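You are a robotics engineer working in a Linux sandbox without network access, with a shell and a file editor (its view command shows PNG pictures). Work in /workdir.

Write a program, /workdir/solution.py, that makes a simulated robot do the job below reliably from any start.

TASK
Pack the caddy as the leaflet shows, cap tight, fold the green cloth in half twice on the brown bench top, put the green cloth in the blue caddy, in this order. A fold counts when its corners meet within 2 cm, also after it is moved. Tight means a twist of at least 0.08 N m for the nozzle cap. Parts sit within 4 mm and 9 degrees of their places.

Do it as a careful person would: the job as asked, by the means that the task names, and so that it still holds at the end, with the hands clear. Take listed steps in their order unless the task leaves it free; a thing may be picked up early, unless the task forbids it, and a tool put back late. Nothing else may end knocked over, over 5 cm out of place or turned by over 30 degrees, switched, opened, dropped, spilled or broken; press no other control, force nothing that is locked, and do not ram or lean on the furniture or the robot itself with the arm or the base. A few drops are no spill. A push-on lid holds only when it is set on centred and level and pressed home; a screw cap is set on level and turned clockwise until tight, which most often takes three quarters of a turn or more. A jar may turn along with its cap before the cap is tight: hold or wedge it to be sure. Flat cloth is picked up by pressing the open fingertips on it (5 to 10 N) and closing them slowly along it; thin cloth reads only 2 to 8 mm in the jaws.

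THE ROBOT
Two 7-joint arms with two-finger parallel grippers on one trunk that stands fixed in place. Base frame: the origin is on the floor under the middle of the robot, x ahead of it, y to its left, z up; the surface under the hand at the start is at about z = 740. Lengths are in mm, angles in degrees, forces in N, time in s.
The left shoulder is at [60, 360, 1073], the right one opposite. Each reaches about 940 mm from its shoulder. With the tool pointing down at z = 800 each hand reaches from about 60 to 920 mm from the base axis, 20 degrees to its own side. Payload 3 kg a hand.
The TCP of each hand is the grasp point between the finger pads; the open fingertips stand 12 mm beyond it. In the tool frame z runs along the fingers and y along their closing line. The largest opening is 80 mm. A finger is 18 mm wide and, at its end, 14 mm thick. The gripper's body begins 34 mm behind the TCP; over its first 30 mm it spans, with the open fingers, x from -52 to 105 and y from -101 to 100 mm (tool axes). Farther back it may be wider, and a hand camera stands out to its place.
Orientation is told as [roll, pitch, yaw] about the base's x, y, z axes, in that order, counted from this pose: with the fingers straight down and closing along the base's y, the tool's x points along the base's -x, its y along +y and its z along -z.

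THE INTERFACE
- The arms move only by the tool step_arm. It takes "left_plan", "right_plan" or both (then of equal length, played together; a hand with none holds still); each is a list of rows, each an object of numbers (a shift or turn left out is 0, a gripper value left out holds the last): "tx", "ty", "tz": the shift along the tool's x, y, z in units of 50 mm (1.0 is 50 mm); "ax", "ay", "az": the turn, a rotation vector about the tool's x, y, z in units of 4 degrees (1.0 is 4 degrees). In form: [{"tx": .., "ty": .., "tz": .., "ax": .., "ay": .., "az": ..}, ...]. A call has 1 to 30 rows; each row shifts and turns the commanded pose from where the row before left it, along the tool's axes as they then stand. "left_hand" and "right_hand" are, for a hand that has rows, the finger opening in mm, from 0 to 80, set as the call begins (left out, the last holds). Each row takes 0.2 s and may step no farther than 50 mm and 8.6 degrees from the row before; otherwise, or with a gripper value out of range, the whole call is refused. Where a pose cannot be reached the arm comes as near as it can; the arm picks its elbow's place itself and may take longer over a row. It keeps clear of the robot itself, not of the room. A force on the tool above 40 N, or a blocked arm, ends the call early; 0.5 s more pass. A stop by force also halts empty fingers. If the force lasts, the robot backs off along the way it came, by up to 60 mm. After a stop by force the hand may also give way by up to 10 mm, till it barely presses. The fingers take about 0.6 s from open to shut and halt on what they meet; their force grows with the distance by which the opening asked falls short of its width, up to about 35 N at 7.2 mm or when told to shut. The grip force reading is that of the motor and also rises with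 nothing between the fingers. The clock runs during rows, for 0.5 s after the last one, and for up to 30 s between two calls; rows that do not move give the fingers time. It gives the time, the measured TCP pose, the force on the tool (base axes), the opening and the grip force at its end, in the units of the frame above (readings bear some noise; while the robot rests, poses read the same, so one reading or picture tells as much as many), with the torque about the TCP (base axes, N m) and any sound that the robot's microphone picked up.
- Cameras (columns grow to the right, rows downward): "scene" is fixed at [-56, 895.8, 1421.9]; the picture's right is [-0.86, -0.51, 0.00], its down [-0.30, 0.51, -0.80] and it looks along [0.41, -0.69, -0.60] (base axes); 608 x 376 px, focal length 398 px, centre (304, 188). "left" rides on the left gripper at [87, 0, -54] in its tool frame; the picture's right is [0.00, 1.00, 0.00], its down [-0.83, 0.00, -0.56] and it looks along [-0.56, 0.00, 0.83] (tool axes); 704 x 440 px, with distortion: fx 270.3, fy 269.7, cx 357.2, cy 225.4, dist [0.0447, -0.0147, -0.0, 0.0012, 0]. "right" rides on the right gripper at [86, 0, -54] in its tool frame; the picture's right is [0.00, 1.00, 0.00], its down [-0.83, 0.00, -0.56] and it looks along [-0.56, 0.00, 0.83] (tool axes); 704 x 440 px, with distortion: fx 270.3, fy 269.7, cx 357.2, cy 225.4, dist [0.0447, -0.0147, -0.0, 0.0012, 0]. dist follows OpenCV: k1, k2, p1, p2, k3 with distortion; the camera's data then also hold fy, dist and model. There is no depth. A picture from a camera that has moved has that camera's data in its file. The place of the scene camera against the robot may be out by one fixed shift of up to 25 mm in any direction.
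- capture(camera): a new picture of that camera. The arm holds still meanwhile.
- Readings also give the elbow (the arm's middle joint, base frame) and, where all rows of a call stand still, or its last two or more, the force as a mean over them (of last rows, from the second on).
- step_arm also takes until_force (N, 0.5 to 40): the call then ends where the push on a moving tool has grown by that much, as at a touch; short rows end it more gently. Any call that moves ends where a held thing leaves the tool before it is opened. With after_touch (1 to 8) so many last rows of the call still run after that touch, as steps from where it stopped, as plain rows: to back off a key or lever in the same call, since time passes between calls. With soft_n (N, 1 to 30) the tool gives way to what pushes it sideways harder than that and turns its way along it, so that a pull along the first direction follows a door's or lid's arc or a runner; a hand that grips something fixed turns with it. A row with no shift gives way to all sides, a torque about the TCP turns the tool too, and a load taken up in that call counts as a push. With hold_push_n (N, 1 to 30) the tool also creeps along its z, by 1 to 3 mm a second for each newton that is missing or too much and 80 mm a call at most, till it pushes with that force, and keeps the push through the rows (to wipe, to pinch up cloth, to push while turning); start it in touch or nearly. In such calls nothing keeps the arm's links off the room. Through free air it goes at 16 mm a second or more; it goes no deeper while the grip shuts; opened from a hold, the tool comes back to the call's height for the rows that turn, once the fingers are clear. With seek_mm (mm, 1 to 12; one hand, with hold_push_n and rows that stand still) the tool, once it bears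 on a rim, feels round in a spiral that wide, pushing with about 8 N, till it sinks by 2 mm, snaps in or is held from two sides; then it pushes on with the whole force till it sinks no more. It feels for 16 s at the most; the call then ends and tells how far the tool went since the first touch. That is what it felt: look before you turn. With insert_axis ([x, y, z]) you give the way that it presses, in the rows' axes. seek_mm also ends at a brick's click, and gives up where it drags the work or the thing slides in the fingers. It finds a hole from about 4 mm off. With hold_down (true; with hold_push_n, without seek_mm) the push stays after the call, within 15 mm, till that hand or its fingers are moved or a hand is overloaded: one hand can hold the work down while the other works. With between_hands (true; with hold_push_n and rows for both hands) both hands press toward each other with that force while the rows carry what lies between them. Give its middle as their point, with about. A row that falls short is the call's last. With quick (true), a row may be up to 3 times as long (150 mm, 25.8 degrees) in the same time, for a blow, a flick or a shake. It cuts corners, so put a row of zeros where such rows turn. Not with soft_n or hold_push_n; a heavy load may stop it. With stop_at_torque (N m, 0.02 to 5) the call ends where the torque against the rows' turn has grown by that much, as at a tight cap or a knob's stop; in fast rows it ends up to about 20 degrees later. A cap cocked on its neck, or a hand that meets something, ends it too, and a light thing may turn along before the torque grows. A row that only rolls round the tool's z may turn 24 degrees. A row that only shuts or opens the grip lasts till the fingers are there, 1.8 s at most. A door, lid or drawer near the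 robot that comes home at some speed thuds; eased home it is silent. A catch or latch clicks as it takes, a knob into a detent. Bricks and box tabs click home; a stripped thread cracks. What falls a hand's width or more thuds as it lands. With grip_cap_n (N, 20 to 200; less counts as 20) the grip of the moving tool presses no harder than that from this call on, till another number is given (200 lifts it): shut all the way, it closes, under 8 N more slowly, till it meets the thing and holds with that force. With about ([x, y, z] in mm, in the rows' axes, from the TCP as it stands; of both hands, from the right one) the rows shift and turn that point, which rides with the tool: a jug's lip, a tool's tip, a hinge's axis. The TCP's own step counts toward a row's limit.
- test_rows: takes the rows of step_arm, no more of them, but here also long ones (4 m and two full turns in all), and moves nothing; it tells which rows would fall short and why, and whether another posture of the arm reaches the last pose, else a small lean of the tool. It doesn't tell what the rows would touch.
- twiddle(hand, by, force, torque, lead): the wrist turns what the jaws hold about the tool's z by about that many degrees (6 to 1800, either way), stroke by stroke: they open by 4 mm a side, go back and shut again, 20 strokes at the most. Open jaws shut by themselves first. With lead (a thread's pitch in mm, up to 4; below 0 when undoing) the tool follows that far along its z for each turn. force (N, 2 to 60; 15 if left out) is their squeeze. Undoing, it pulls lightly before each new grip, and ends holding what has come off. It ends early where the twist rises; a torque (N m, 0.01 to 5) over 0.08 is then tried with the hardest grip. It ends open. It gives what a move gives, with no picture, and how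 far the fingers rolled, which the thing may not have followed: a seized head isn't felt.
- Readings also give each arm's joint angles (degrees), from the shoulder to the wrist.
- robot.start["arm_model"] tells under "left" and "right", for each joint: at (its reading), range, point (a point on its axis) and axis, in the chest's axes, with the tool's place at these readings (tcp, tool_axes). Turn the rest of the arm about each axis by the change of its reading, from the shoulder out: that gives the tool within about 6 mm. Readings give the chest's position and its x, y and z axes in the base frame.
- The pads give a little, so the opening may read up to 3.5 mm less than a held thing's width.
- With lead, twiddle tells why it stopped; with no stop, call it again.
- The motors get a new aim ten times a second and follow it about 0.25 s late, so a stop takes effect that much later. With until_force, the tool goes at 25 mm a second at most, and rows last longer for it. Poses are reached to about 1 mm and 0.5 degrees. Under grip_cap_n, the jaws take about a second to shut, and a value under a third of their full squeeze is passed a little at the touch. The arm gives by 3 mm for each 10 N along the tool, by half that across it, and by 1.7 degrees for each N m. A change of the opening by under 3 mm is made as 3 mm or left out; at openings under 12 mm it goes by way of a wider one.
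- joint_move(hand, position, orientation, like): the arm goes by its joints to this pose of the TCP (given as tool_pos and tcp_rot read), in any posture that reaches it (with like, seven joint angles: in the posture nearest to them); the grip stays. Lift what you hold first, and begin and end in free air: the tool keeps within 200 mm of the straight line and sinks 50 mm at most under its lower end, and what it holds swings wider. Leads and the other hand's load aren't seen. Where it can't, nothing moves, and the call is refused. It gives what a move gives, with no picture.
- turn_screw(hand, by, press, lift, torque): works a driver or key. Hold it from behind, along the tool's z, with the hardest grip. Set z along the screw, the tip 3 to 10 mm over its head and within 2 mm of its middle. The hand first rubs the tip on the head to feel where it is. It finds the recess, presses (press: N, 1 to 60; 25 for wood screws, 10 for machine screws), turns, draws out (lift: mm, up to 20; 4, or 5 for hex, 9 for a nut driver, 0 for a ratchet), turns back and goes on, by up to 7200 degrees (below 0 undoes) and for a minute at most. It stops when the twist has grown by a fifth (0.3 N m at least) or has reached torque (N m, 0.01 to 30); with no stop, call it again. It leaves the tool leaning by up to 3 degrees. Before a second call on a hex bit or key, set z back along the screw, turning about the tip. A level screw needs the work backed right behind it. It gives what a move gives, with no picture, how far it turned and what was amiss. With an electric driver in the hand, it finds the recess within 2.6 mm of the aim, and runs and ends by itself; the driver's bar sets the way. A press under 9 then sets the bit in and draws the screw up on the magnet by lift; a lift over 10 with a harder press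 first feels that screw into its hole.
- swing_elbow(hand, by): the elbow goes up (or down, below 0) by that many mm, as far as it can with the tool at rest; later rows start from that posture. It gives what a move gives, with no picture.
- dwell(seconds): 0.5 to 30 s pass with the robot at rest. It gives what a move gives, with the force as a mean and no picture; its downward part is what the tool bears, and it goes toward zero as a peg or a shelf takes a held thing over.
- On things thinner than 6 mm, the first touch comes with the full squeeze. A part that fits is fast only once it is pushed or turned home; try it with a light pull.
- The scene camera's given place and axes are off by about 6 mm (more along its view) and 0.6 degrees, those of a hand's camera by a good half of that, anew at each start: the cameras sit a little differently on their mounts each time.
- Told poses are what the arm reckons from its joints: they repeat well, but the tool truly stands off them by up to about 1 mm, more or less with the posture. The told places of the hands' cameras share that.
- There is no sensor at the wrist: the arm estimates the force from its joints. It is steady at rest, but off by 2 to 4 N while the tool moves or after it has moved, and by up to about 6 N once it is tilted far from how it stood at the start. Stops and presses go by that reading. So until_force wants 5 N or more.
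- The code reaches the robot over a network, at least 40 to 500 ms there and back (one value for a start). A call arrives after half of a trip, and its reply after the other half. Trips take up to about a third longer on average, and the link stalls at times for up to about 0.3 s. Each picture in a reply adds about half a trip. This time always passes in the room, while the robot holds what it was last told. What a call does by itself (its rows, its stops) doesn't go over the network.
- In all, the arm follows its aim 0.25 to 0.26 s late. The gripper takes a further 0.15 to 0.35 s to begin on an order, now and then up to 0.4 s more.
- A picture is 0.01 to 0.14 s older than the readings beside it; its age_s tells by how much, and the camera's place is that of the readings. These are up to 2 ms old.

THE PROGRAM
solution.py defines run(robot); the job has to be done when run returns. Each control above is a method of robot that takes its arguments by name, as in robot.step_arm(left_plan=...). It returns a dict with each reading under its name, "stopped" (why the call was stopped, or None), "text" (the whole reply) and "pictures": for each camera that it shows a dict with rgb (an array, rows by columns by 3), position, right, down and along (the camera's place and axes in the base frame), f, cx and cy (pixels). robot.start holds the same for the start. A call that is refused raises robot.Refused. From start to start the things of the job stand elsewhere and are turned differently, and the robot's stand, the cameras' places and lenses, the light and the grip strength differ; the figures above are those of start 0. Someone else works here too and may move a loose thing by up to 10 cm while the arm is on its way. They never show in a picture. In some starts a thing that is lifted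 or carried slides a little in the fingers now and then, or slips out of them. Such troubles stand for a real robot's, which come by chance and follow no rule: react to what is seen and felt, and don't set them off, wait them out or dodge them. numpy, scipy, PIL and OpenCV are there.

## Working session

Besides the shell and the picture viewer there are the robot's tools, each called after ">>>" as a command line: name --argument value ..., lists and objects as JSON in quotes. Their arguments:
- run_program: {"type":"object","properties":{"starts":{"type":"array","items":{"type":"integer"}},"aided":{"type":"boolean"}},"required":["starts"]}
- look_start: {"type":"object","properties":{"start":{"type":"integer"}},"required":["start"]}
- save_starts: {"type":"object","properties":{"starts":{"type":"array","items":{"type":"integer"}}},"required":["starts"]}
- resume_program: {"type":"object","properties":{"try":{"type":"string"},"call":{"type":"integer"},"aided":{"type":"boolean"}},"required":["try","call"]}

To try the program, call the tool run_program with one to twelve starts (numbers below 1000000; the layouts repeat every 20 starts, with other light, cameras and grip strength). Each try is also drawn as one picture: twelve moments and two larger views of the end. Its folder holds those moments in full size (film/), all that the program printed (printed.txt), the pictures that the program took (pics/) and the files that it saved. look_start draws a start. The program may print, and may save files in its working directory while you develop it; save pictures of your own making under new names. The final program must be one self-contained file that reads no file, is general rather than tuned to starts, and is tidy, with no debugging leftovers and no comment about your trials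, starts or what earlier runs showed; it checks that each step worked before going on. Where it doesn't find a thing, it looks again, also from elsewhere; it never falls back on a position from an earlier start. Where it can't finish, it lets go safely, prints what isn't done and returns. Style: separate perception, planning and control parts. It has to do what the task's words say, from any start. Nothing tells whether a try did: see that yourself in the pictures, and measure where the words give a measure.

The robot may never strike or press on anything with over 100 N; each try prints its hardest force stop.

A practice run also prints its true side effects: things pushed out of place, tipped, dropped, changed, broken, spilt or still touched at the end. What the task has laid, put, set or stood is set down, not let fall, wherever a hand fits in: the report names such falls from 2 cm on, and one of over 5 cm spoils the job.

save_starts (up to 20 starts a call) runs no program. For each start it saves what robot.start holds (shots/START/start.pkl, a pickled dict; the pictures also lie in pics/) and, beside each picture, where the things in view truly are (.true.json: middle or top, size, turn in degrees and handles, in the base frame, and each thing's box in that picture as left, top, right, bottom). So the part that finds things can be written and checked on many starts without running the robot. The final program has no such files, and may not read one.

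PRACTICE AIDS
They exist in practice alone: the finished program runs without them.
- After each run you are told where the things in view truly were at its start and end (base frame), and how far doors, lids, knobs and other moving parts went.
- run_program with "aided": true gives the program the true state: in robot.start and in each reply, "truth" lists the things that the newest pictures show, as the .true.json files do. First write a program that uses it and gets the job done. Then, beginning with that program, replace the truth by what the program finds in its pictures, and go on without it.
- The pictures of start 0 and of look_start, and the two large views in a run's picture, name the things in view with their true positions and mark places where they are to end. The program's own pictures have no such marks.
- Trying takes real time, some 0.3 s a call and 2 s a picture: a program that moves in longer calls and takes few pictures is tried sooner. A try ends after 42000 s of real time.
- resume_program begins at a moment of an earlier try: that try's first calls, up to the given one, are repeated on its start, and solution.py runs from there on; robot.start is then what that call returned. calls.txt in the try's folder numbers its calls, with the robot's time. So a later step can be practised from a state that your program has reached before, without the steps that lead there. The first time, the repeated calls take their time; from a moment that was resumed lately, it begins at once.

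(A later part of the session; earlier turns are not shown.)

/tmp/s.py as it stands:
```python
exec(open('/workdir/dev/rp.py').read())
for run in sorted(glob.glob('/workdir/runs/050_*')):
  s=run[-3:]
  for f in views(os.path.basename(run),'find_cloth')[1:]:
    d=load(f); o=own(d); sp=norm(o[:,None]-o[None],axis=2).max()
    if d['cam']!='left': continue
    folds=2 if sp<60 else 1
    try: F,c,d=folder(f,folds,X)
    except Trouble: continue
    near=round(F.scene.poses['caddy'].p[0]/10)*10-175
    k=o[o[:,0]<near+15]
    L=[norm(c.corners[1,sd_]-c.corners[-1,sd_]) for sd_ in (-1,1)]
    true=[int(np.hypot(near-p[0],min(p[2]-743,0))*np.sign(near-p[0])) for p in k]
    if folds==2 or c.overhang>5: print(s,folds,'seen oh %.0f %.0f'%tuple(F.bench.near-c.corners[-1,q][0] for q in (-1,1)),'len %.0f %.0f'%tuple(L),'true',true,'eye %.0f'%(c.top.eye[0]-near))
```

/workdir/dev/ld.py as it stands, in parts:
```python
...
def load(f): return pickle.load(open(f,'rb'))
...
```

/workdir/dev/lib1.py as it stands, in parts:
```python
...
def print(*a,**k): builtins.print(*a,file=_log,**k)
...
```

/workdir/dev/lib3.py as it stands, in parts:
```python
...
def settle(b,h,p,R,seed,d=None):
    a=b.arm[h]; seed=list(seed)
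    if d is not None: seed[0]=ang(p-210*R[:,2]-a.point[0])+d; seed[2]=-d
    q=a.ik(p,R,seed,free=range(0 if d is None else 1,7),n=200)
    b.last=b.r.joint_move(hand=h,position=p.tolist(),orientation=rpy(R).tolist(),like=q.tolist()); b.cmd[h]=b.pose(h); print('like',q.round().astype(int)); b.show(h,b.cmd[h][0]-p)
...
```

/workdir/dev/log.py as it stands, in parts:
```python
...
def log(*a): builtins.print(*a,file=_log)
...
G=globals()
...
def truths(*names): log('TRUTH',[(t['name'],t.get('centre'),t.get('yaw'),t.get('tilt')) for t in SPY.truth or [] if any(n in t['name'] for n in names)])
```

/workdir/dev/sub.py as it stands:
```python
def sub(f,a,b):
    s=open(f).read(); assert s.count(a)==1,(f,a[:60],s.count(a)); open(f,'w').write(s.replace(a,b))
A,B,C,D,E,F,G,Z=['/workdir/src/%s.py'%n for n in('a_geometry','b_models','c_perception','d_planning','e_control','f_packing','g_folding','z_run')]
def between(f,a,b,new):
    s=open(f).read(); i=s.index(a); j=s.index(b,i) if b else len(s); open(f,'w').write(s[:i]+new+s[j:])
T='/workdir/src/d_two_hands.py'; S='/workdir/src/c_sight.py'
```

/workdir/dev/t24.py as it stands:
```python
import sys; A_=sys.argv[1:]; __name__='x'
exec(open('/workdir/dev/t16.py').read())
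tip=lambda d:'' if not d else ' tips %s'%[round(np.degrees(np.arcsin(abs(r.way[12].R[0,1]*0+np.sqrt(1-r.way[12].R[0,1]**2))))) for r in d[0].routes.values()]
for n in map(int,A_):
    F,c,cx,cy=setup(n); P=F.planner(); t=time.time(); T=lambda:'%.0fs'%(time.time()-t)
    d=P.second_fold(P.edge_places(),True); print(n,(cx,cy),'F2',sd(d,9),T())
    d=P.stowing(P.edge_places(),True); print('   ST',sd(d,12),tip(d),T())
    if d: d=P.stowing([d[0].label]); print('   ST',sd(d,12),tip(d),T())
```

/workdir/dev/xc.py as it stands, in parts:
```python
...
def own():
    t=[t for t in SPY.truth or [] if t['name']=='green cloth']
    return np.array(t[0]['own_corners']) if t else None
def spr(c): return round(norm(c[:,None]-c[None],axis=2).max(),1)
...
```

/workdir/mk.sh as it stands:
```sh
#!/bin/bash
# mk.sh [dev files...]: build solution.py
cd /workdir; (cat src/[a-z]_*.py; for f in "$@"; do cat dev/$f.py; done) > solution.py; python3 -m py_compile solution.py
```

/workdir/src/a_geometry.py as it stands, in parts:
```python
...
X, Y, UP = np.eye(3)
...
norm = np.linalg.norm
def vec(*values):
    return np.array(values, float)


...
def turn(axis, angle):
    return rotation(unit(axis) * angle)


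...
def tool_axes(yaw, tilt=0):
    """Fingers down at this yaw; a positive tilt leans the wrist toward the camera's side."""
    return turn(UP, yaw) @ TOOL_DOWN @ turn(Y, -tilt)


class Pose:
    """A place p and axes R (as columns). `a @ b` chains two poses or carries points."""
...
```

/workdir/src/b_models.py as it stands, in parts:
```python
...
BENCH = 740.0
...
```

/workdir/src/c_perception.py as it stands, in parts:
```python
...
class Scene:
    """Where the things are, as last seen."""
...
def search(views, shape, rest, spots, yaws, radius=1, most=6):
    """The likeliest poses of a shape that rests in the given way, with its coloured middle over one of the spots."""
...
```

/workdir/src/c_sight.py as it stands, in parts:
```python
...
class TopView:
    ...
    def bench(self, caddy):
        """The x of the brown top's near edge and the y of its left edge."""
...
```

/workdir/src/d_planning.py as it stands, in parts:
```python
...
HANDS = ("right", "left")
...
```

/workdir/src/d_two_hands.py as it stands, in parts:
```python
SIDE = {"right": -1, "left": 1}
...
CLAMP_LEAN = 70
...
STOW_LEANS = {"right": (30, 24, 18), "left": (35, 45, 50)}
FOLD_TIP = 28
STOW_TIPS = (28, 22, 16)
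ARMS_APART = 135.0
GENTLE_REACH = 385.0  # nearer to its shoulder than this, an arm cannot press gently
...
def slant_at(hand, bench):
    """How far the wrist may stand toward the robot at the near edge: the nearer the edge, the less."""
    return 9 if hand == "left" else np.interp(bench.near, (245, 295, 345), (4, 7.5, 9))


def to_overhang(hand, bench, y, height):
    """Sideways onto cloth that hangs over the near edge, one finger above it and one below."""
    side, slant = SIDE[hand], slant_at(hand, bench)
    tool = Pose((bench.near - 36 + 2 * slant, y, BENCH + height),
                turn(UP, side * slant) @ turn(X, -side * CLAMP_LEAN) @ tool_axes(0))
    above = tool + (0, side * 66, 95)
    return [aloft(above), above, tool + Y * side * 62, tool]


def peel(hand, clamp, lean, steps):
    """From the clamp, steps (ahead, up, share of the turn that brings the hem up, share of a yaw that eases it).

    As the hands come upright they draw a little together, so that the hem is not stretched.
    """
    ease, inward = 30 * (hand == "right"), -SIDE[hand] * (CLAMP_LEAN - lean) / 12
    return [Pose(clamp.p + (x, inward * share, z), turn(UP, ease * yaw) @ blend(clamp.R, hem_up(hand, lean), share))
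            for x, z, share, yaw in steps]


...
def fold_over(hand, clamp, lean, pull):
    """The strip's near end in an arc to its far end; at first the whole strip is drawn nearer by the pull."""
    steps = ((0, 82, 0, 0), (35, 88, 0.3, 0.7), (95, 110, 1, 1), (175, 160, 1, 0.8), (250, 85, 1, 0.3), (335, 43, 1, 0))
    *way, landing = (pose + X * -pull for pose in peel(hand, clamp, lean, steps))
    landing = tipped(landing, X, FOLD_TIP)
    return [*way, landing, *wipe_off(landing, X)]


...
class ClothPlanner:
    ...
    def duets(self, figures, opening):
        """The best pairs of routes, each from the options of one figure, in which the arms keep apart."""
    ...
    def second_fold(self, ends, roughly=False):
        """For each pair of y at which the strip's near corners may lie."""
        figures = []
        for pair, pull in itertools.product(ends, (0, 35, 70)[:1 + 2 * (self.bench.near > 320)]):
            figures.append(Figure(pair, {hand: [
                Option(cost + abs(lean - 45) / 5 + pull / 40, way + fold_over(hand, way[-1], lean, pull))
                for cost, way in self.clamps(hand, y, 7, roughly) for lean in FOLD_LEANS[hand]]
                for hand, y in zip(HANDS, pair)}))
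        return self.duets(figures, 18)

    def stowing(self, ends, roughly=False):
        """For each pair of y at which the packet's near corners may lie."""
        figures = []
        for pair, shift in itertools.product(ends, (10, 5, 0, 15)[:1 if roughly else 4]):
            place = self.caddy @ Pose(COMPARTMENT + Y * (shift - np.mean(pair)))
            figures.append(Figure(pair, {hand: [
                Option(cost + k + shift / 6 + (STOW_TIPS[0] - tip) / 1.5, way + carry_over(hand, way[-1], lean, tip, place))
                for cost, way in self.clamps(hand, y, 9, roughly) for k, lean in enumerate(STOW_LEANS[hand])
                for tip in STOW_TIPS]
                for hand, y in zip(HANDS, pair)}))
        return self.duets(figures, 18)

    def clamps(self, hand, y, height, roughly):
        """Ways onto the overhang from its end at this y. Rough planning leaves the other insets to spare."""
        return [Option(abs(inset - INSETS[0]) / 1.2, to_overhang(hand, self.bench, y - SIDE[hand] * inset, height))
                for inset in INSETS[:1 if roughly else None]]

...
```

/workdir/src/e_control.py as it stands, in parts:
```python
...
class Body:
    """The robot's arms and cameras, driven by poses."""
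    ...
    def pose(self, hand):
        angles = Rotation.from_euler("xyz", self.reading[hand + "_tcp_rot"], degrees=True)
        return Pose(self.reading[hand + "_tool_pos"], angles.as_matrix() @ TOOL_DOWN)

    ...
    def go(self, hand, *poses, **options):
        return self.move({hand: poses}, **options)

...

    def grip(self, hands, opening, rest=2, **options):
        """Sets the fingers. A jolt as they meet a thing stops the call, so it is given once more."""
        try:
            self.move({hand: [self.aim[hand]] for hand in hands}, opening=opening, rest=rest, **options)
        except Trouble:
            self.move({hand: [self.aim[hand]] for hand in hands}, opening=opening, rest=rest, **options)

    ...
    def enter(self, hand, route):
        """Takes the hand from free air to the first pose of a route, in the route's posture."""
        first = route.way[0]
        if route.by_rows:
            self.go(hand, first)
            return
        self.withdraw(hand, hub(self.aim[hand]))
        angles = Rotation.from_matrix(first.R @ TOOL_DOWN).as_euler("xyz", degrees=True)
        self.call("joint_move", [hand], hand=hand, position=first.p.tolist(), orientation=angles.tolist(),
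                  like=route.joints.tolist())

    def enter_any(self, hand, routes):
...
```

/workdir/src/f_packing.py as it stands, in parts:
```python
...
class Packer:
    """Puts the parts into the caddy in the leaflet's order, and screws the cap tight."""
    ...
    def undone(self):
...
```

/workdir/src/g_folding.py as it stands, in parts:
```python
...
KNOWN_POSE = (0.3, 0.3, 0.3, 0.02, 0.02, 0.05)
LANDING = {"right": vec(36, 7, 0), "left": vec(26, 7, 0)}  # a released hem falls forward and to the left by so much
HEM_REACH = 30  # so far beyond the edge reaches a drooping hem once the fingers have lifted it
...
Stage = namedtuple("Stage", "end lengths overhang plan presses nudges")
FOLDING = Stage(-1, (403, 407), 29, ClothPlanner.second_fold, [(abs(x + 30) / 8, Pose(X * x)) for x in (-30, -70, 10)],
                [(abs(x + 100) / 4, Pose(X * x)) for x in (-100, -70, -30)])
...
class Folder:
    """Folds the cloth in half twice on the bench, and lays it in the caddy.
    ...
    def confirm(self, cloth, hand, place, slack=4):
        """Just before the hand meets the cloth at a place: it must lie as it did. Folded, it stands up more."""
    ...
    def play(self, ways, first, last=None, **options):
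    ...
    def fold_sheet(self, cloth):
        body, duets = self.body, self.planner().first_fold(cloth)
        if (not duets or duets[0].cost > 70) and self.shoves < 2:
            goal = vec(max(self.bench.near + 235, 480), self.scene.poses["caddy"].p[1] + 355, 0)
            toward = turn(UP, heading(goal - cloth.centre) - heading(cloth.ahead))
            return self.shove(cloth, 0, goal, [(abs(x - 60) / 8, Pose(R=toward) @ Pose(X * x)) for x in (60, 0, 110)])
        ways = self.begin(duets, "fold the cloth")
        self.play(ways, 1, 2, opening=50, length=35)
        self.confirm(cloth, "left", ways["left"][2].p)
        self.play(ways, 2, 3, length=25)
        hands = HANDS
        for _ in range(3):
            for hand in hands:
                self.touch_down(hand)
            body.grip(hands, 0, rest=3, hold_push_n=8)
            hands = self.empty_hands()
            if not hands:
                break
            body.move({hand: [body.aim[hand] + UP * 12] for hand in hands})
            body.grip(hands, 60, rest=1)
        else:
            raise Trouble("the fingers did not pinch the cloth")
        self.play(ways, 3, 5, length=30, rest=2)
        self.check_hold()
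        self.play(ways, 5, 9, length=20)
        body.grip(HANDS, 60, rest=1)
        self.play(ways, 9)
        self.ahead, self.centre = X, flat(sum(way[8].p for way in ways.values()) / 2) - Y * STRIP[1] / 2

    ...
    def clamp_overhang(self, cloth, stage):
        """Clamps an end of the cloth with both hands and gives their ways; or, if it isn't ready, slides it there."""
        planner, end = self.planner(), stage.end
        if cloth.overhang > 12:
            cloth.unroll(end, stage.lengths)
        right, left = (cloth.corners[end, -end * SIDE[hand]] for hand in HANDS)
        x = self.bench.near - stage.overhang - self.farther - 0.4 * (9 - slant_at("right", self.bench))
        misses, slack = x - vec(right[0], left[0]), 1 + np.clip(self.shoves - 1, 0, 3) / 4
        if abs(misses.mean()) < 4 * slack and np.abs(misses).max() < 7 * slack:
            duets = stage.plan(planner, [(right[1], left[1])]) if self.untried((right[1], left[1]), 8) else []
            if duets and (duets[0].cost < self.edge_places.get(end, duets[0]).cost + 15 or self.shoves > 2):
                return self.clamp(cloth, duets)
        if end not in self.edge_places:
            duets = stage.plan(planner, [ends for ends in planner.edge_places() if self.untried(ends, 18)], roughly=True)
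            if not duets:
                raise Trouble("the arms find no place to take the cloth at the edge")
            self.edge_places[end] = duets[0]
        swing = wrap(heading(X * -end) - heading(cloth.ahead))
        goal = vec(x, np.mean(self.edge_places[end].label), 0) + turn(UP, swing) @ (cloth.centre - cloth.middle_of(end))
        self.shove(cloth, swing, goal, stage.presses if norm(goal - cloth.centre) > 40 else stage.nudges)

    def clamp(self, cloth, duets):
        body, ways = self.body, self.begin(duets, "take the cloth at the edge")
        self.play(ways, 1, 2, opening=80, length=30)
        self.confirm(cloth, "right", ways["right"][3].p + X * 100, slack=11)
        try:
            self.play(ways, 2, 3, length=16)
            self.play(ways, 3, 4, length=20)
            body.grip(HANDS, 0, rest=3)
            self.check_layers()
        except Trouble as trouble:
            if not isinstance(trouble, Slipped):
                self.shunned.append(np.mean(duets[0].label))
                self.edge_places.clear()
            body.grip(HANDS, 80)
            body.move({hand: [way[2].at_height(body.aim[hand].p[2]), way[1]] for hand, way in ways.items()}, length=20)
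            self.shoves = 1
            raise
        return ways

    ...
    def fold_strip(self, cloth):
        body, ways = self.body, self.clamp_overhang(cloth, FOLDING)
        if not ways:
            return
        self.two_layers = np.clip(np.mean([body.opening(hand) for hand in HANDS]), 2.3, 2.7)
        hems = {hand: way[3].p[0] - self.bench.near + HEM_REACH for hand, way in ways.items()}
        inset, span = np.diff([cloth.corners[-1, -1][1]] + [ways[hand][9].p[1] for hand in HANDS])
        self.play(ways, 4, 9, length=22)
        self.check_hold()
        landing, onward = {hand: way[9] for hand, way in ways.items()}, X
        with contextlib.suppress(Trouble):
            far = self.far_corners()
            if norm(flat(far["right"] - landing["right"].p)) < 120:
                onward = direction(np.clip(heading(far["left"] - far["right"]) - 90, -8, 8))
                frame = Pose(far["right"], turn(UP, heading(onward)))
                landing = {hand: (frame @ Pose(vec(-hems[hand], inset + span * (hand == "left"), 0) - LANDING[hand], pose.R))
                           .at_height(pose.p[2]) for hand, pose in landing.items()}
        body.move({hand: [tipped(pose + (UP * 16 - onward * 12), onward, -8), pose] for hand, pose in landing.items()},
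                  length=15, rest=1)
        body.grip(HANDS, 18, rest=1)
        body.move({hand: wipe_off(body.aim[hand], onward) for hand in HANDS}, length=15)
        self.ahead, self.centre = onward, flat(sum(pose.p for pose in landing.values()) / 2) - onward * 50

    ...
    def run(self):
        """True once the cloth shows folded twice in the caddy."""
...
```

```bash
cd /workdir; cat > /tmp/a.py <<'E'
import pickle,glob,sys,re,numpy as np
for n in (667,672,665,664,674):
    d='runs/053_start%d'%n
    L=open(d+'/log.txt').read().split('\n'); ic=[i for i,l in enumerate(L) if l.startswith('clamp w')][0]
    pics=[re.search(r'v\d+',l).group(0) for l in L[:ic+6] if ' pic v' in l][-4:]
    print(n)
    for v in pics:
        p=pickle.load(open('%s/%s.pkl'%(d,v),'rb')); t=[t for t in p['truth'] if t['name']=='green cloth'][0]
        print('  ',v,p['where'][-40:],np.array(t['own_corners']).astype(int).tolist(),t['centre'],t.get('top_z'))
    print('  ',L[ic][:140])
    for l in L[ic-5:ic]: print('  ',re.sub(r'q\[.*?\]','',l)[:220])
E
python3 /tmp/a.py
```

```text
667
   v010 step>find_cloth>look_from>look [[271, 220, 723], [273, 216, 729], [664, 217, 743], [659, 222, 741]] [469.0, 296.0, 742.0] 757.0
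   v011 _strip>clamp_overhang>clamp>confirm>look [[271, 220, 723], [273, 216, 729], [664, 217, 743], [659, 222, 741]] [469.0, 296.0, 742.0] 757.0
   v012 step>fold_strip>far_corners>look [[520, 239, 840], [522, 231, 840], [633, 210, 743], [626, 213, 741]] [514.0, 296.0, 759.0] 848.0
   v013 step>fold_strip>far_corners>look [[520, 239, 841], [522, 231, 840], [633, 210, 743], [626, 213, 741]] [514.0, 297.0, 759.0] 849.0
   clamp w [2.7, 2.5] own [[261, 230, 745], [262, 223, 748], [639, 212, 743], [632, 215, 741]] [0.3s]
      #47 step_ t119(425) play  r [271.4, 167.9, 839.7] [70.1, 0.2, -7.5] F[0.3, -2.2, 2.6] w78.1  l [277.5, 422.8, 841.8] [-70.2, 0.0, 8.9] F[-1.6, -1.5, 1.5] w80.0  
      #48 pic v011 step>fold_strip>clamp_overhang>clamp>confirm>look
      #49 step_ t122(435) play  r [271.7, 171.7, 744.6] [70.0, 0.2, -7.5] F[0.1, -1.3, 2.9] w78.1  l [278.0, 419.2, 746.3] [-70.1, 0.1, 8.9] F[-1.1, -1.3, 2.0] w80.0  
      #50 step_ t124(440) play  r [271.3, 233.6, 745.0] [69.9, 0.3, -7.5] F[-0.3, -1.8, 1.6] w78.1  l [278.0, 357.3, 746.3] [-70.0, 0.1, 9.0] F[-1.6, -1.5, 1.8] w80.0  
      #51 step_ t126(464) grip  r [271.9, 233.6, 744.2] [69.9, 0.3, -7.5] F[-1.2, -1.8, 1.9] w2.7  l [278.0, 357.3, 746.2] [-70.0, 0.1, 9.0] F[-1.7, -1.3, 1.5] w2.5  
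672
   v010 step>find_cloth>look_from>look [[271, 220, 720], [274, 216, 729], [666, 216, 743], [659, 217, 741]] [469.0, 294.0, 742.0] 756.0
   v011 _strip>clamp_overhang>clamp>confirm>look [[271, 220, 720], [274, 216, 729], [666, 216, 743], [659, 217, 741]] [469.0, 294.0, 742.0] 756.0
   v012 step>fold_strip>far_corners>look [[523, 236, 838], [525, 228, 838], [636, 209, 743], [627, 209, 741]] [518.0, 294.0, 759.0] 842.0
   v013 step>fold_strip>far_corners>look [[523, 236, 838], [525, 227, 838], [636, 209, 743], [627, 209, 741]] [518.0, 294.0, 759.0] 842.0
   clamp w [2.8, 2.5] own [[266, 227, 743], [266, 220, 747], [640, 210, 743], [632, 210, 741]] [0.2s]
      #44 step_ t94(365) play  r [273.9, 165.1, 837.3] [69.9, -0.4, -7.3] F[2.0, 0.1, 0.8] w79.8  l [276.7, 423.4, 840.1] [-69.8, -0.2, 9.0] F[1.2, 2.0, 0.7] w78.4  
      #45 pic v011 step>fold_strip>clamp_overhang>clamp>confirm>look
      #46 step_ t96(371) play  r [273.8, 168.2, 741.5] [69.8, -0.3, -7.3] F[2.3, -0.5, 0.0] w79.8  l [277.2, 420.1, 745.0] [-69.7, -0.1, 9.1] F[0.6, 1.8, -2.1] w78.4  
      #47 step_ t98(374) play  r [273.4, 230.4, 741.7] [69.7, -0.3, -7.3] F[1.9, 0.7, 0.5] w79.8  l [276.9, 358.3, 744.5] [-69.6, -0.1, 9.1] F[-0.1, 2.6, -1.4] w78.4  
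      #48 step_ t100(388) grip  r [273.5, 230.5, 742.0] [69.8, -0.3, -7.3] F[3.4, 0.7, 0.1] w2.8  l [276.9, 358.4, 744.5] [-69.6, -0.1, 9.1] F[-0.3, 1.8, -1.6] w2.5  
665
   v010 step>find_cloth>look_from>look [[320, 119, 723], [324, 115, 730], [715, 118, 743], [710, 117, 741]] [519.0, 194.0, 742.0] 757.0
   v011 _strip>clamp_overhang>clamp>confirm>look [[320, 119, 723], [324, 115, 730], [715, 118, 743], [710, 117, 741]] [519.0, 194.0, 742.0] 757.0
   v012 step>fold_strip>far_corners>look [[574, 137, 844], [577, 129, 840], [670, 106, 742], [660, 105, 741]] [562.0, 189.0, 759.0] 844.0
   v013 step>fold_strip>far_corners>look [[575, 137, 844], [577, 129, 840], [670, 106, 742], [660, 105, 741]] [562.0, 189.0, 759.0] 844.0
   clamp w [2.7, 2.5] own [[309, 127, 744], [313, 122, 747], [671, 107, 742], [661, 105, 741]] [0.3s]
      #45 step_ t108(391) play  r [325.8, 67.2, 835.7] [70.0, -0.1, -9.1] F[1.0, 1.0, 1.8] w80.0  l [325.8, 320.8, 841.2] [-70.2, 0.1, 8.9] F[1.1, -0.9, -1.9] w77.5  
      #46 pic v011 step>fold_strip>clamp_overhang>clamp>confirm>look
      #47 step_ t111(398) play  r [325.2, 71.0, 740.7] [70.0, -0.1, -9.1] F[2.1, -0.3, 1.5] w80.0  l [325.3, 316.7, 746.2] [-70.2, 0.1, 8.9] F[1.2, -1.0, 0.1] w77.5  
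      #48 step_ t112(402) play  r [324.9, 133.1, 740.2] [70.0, -0.1, -9.1] F[0.9, -2.0, 2.5] w80.0  l [325.6, 255.1, 746.9] [-70.2, 0.2, 8.9] F[-0.9, -0.2, -1.3] w77.5  
      #49 step_ t115(421) grip  r [324.6, 133.5, 741.5] [70.1, -0.2, -9.0] F[0.3, -1.2, 5.3] w2.7  l [325.6, 255.2, 746.9] [-70.2, 0.2, 8.9] F[-0.8, -0.3, -1.3] w2.5  
664
   v010 step>find_cloth>look_from>look [[270, 224, 725], [275, 217, 734], [665, 215, 743], [658, 215, 741]] [471.0, 295.0, 742.0] 756.0
   v011 _strip>clamp_overhang>clamp>confirm>look [[270, 224, 725], [275, 217, 734], [665, 215, 743], [658, 215, 741]] [471.0, 295.0, 742.0] 756.0
   v012 step>fold_strip>far_corners>look [[517, 255, 850], [521, 244, 848], [630, 222, 743], [623, 221, 741]] [513.0, 297.0, 759.0] 850.0
   v013 step>fold_strip>far_corners>look [[517, 255, 850], [522, 244, 848], [630, 222, 743], [623, 221, 741]] [513.0, 297.0, 759.0] 850.0
   clamp w [2.6, 2.6] own [[247, 242, 744], [251, 232, 748], [642, 226, 743], [636, 225, 741]] [0.2s]
      #47 step_ t109(411) play  r [273.3, 169.0, 838.8] [70.2, 0.1, -7.5] F[-2.3, 1.0, -1.2] w77.5  l [276.8, 421.7, 839.2] [-70.0, 0.2, 9.0] F[0.1, -0.7, -2.2] w80.1  
      #48 pic v011 step>fold_strip>clamp_overhang>clamp>confirm>look
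      #49 step_ t112(420) play  r [272.8, 172.9, 744.2] [70.0, 0.2, -7.5] F[-1.7, 2.1, 0.5] w77.5  l [276.9, 418.2, 743.8] [-69.9, 0.3, 9.1] F[1.6, -0.7, -2.2] w80.1  
      #50 step_ t113(423) play  r [272.6, 235.6, 744.6] [70.0, 0.2, -7.5] F[-2.9, 0.9, 1.0] w77.5  l [276.4, 356.4, 743.5] [-69.9, 0.3, 9.1] F[-0.4, -1.4, -2.0] w80.1  
      #51 step_ t116(447) grip  r [272.5, 235.6, 745.1] [70.1, 0.1, -7.5] F[-2.1, 2.2, 3.5] w2.6  l [276.6, 356.1, 743.7] [-69.9, 0.3, 9.1] F[0.1, -1.7, -1.5] w2.6  
674
   v012 step>find_cloth>look_from>look [[420, 83, 723], [424, 78, 730], [821, 80, 742], [814, 78, 741]] [622.0, 155.0, 742.0] 757.0
   v013 _strip>clamp_overhang>clamp>confirm>look [[420, 83, 723], [424, 78, 730], [821, 80, 742], [814, 78, 741]] [622.0, 155.0, 742.0] 757.0
   v014 step>fold_strip>far_corners>look [[605, 97, 843], [608, 87, 840], [720, 76, 742], [714, 75, 741]] [599.0, 155.0, 758.0] 843.0
   v015 step>fold_strip>far_corners>look [[605, 97, 843], [608, 87, 840], [720, 76, 742], [714, 75, 741]] [599.0, 155.0, 758.0] 843.0
   clamp w [2.9, 2.7] own [[414, 91, 749], [419, 84, 752], [820, 79, 742], [814, 78, 741]] [0.2s]
      #61 step_ t134(460) play  r [424.4, 28.9, 839.1] [70.3, 0.0, -9.0] F[4.8, -2.2, -0.5] w77.8  l [423.8, 282.7, 842.5] [-70.0, 0.0, 8.7] F[-1.4, -0.3, 0.3] w77.9  
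      #62 pic v013 step>fold_strip>clamp_overhang>clamp>confirm>look
      #63 step_ t136(466) play  r [424.9, 32.5, 743.8] [70.2, 0.1, -9.1] F[4.5, -2.2, 0.6] w77.8  l [423.5, 278.5, 747.3] [-69.9, 0.1, 8.7] F[-2.3, -0.1, -1.0] w77.9  
      #64 step_ t138(469) play  r [424.4, 94.8, 743.1] [70.1, 0.1, -9.1] F[3.7, -2.5, 0.6] w77.8  l [423.8, 216.9, 746.7] [-69.8, 0.1, 8.8] F[-1.8, 1.3, -1.2] w77.9  
      #65 step_ t140(486) grip  r [424.7, 96.1, 746.6] [70.7, -0.2, -9.0] F[3.7, -1.4, 6.9] w2.9  l [423.6, 217.0, 747.0] [-69.8, 0.1, 8.8] F[-1.8, 1.4, -0.8] w2.7  
```

```bash
cd /workdir; for n in 665 672 669; do grep -B6 -m1 "clamp>confirm" runs/053_start$n/log.txt | cut -c1-250; done
```

```text
   #41 pic v010 step>find_cloth>look_from>look
find_cloth size [395.6 163. ] full 0.97 centre [523.5 195.9] head -0.4 err [[1, -2], [2, -2]] own [[320, 119, 723], [324, 115, 730], [715, 118, 743], [710, 117, 741]] FOLD1 [[4, -4], [5, 1]] [0.3s]
   #42 step_ t100(375) withdraw  l [458.9, 173.0, 1048.2] [-0.2, 20.1, -89.8] F[-0.3, 0.5, 1.7] w77.5 q[23, -11, 8, 133, -16, 69, -51] 
   #43 joint t103(380) enter  l [326.2, 321.7, 988.6] [-69.8, -0.1, 9.1] F[-1.4, -0.9, -2.7] w77.5 q[-49, -27, 18, 170, 64, 93, -60] 
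   #44 step_ t106(386) enter  r [325.4, 67.1, 982.5] [70.0, -0.1, -9.2] F[0.6, -0.8, 1.3] w60.1 q[52, -6, 1, 151, 138, 41, -66] 
   #45 step_ t108(391) play  r [325.8, 67.2, 835.7] [70.0, -0.1, -9.1] F[1.0, 1.0, 1.8] w80.0 q[49, 19, 1, 147, 145, 59, -82] l [325.8, 320.8, 841.2] [-70.2, 0.1, 8.9] F[1.1, -0.9, -1.9] w77.5 q[-48, 12, 19, 164, 67, 69, -83] 
   #46 pic v011 step>fold_strip>clamp_overhang>clamp>confirm>look
   #40 step_ t85(346) enter  l [410.1, 271.3, 1057.6] [0.3, 20.3, -90.0] F[2.7, -0.4, 0.3] w78.4 q[17, -28, 6, 148, -18, 68, -60] 
   #41 pic v010 step>find_cloth>look_from>look
find_cloth size [397.7 165.8] full 0.96 centre [475.9 295.5] head -0.3 err [[3, -4], [5, -3]] own [[271, 220, 720], [274, 216, 729], [666, 216, 743], [659, 217, 741]] FOLD1 [[3, -4], [7, -1]] [0.3s]
   #42 step_ t89(356) enter  l [276.0, 423.2, 986.5] [-70.2, -0.3, 9.4] F[1.7, 0.8, -2.2] w78.4 q[-11, -26, -47, 164, 31, 86, -54] 
   #43 step_ t92(362) enter  r [273.3, 166.0, 983.4] [69.8, -0.3, -7.2] F[2.8, 0.6, -0.3] w59.8 q[49, 3, 16, 139, 151, 34, -73] 
   #44 step_ t94(365) play  r [273.9, 165.1, 837.3] [69.9, -0.4, -7.3] F[2.0, 0.1, 0.8] w79.8 q[49, 25, 14, 136, 157, 50, -88] l [276.7, 423.4, 840.1] [-69.8, -0.2, 9.0] F[1.2, 2.0, 0.7] w78.4 q[-2, 20, -45, 157, 55, 86, -92] 
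   #45 pic v011 step>fold_strip>clamp_overhang>clamp>confirm>look
   #44 pic v010 step>find_cloth>look_from>look
find_cloth size [399.5 163.9] full 0.96 centre [521.3 194.5] head 0.9 err [[3, -4], [2, -6]] own [[323, 119, 716], [324, 113, 728], [716, 122, 743], [708, 120, 741]] FOLD1 [[1, -6], [8, 2]] [0.3s]
   #45 step_ t102(368) withdraw  l [458.4, 170.8, 1047.9] [0.0, 20.1, -89.9] F[1.2, -0.2, 1.2] w77.9 q[26, -11, 5, 133, -17, 69, -50] 
   #46 joint t105(373) enter  l [326.2, 317.1, 987.9] [-70.3, 0.0, 9.2] F[-0.5, -1.1, -0.2] w77.9 q[-49, -27, 18, 170, 65, 93, -61] 
   #47 step_ t107(379) enter  r [326.3, 65.4, 989.0] [70.3, -0.2, -9.2] F[0.8, -0.5, 0.0] w60.0 q[50, -7, 3, 151, 137, 41, -65] 
   #48 step_ t109(383) play  r [327.0, 65.7, 843.0] [70.4, -0.1, -9.0] F[1.0, 1.4, 0.5] w79.9 q[47, 18, 2, 148, 144, 58, -82] l [326.0, 318.8, 842.2] [-69.7, 0.2, 9.0] F[-1.4, -0.8, 1.0] w77.9 q[-48, 11, 20, 164, 68, 68, -83] 
   #49 pic v011 step>fold_strip>clamp_overhang>clamp>confirm>look
```

```bash
cd /workdir
cat > /tmp/e.py <<'E'
exec(open('/workdir/dev/sub.py').read())
sub(T,'''    """Sideways onto cloth that hangs over the near edge, one finger above it and one below."""
    side, slant = SIDE[hand], slant_at(hand, bench)
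    tool = Pose((bench.near - 36 + 2 * slant, y, BENCH + height),
                turn(UP, side * slant) @ turn(X, -side * CLAMP_LEAN) @ tool_axes(0))
''','''    """Sideways onto cloth that hangs over the near edge, one finger above it and one below.

    A hand that cannot slant enough to come near the edge rolls instead, and scoops the hem up.
    """
    side, slant = SIDE[hand], slant_at(hand, bench)
    roll = 1.6 * max(7.5 - slant, 0)
    tool = Pose((bench.near - 36 + 2 * slant + 0.95 * roll, y, BENCH + height),
                turn(UP, side * slant) @ turn(X, -side * CLAMP_LEAN) @ tool_axes(0) @ turn(UP, roll))
''')
sub(T,"-SIDE[hand] * (CLAMP_LEAN - lean) / 12","-SIDE[hand] * (3.5 + (CLAMP_LEAN - lean) / 8)")
sub(T,"so that the hem is not stretched.","for a stretched hem snaps aside when let go.")
sub(T,"def to_overhang(hand, bench, y, height):","def to_overhang(hand, bench, y):")
sub(T,"y, BENCH + height),","y, BENCH + 9),")
sub(T,"self.clamps(hand, y, 7, roughly)","self.clamps(hand, y, roughly)")
sub(T,"self.clamps(hand, y, 9, roughly)","self.clamps(hand, y, roughly)")
sub(T,"def clamps(self, hand, y, height, roughly):","def clamps(self, hand, y, roughly):")
sub(T,"y - SIDE[hand] * inset, height))","y - SIDE[hand] * inset))")
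sub(T,"(335, 43, 1, 0))","(335, 41, 1, 0))")
sub(T,"(250, 85, 1, 0.3)","(250, 83, 1, 0.3)")
sub(T,'''                for hand, y in zip(HANDS, pair)}))
        return self.duets(figures, 18)

    def clamps''','''                for hand, y in zip(HANDS, pair)}))
        return self.duets(figures, STOW_OPENING)

    def clamps''')
sub(T,"FOLD_TIP = 28\n","FOLD_TIP = 28\nFOLD_OPENING, STOW_OPENING = 22, 30  # wide enough for the springy creases to slip out\n")
sub(T,"return self.duets(figures, 18)","return self.duets(figures, FOLD_OPENING)")
sub(G,'''        body.grip(HANDS, 18, rest=1)
        body.move''','''        body.grip(HANDS, FOLD_OPENING, rest=1)
        body.move''')
sub(G,"body.grip(HANDS, 18, rest=1)","body.grip(HANDS, STOW_OPENING, rest=1)")
sub(G,"x = self.bench.near - stage.overhang - self.farther - 0.4 * (9 - slant_at(\"right\", self.bench))","x = self.bench.near - stage.overhang - self.farther")
sub(G,"FOLDING = Stage(-1, (403, 407), 29,","FOLDING = Stage(-1, (403, 407), 28,")
sub(G,'''        try:
            self.play(ways, 2, 3, length=16)
''','''        try:
            body.settle(HANDS)
            self.play(ways, 2, 3, length=16)
''')
sub(G,'LANDING = {"right": vec(36, 7, 0), "left": vec(26, 7, 0)}','LANDING = {"right": vec(37, 6, 0), "left": vec(27, 6, 0)}')
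sub(E,'''    def grip(self, hands''','''    def settle(self, hands):
        """Takes the places of hands that rest in free air as their aims, from which long ways have let them drift."""
        self.aim.update({hand: Pose(self.pose(hand).p, self.aim[hand].R) for hand in hands})

    def grip(self, hands''')
sub(E,'''            self.go(hand, first)
            return
''','''            try:
                self.go(hand, first)
            except OutOfReach:
                if norm(self.aim[hand].p - first.p) > 30:
                    raise
            return
''')
sub(G,'''        self.confirm(cloth, "left", ways["left"][2].p)
''','''        self.confirm(cloth, "left", ways["left"][2].p)
        body.settle(HANDS)
''')
E
python3 /tmp/e.py; ./mk.sh; OMP_NUM_THREADS=1 timeout 550 python3 dev/t24.py 0 7 15 14 2>&1 | cut -c1-200
```

```text
0 (420, -60) F2 c72 n120 [274. 440.] r54(-89,-57)[557 301 790] l18(90,-45)[562 411 790] 2s
   ST c89 n120 [284. 450.] r53(-90,-30)[365 -68 804] l35(90,-50)[365  40 804]  tips [22, 16] 13s
   ST c83 n120 [284. 450.] r51(-90,-30)[365 -78 804] l31(90,-50)[365  30 804]  tips [22, 16] 21s
7 (470, -210) F2 c76 n120 [214. 380.] r46(-90,-57)[609 241 790] l30(90,-25)[612 349 790] 3s
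   ST c73 n120 [234. 400.] r38(-90,-30)[ 415 -218  804] l35(90,-50)[ 415 -110  804]  tips [28, 16] 20s
   ST c65 n120 [234. 400.] r35(-90,-30)[ 415 -228  804] l30(90,-50)[ 415 -120  804]  tips [28, 16] 31s
15 (570, -60) F2 c54 n120 [174. 340.] r42(-90,-57)[642 201 790] l12(90,-45)[642 311 790] 5s
   ST c30 n120 [254. 420.] r13(-90,-30)[515 -68 804] l16(90,-50)[515  40 804]  tips [28, 16] 27s
   ST c22 n120 [254. 420.] r10(-90,-30)[515 -78 804] l12(90,-50)[515  30 804]  tips [28, 16] 39s
14 (620, -160) F2 c34 n120 [ 74. 240.] r26(-90,-57)[692 101 790] l7(90,-45)[692 211 790] 4s
   ST c24 n120 [174. 340.] r8(-90,-30)[ 565 -168  804] l17(90,-50)[565 -60 804]  tips [28, 16] 25s
   ST c17 n120 [174. 340.] r5(-90,-30)[ 565 -178  804] l12(90,-50)[565 -70 804]  tips [28, 16] 36s
```

```bash
cd /workdir; cat > dev/x24.py <<'E'
def _run(robot):
    body,scene=Body(robot),Scene(); P,F=Packer(body,scene),Folder(body,scene)
    ok=P.run(); print('PACKED',ok,P.undone()); log('== PACKED',ok); truths('bottle','cap','brush','pencil','pad','caddy')
    rec=F.recover
    def stop():
        rec(); G['NT']=G.get('NT',0)+1
        if NT>=4: raise SystemExit
    F.recover=stop
    try: print('RESULT',F.run(),spr(own()))
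    except SystemExit: print('gave up')
E
./mk.sh log xc x24 x22 && echo built
```

```text
built
```

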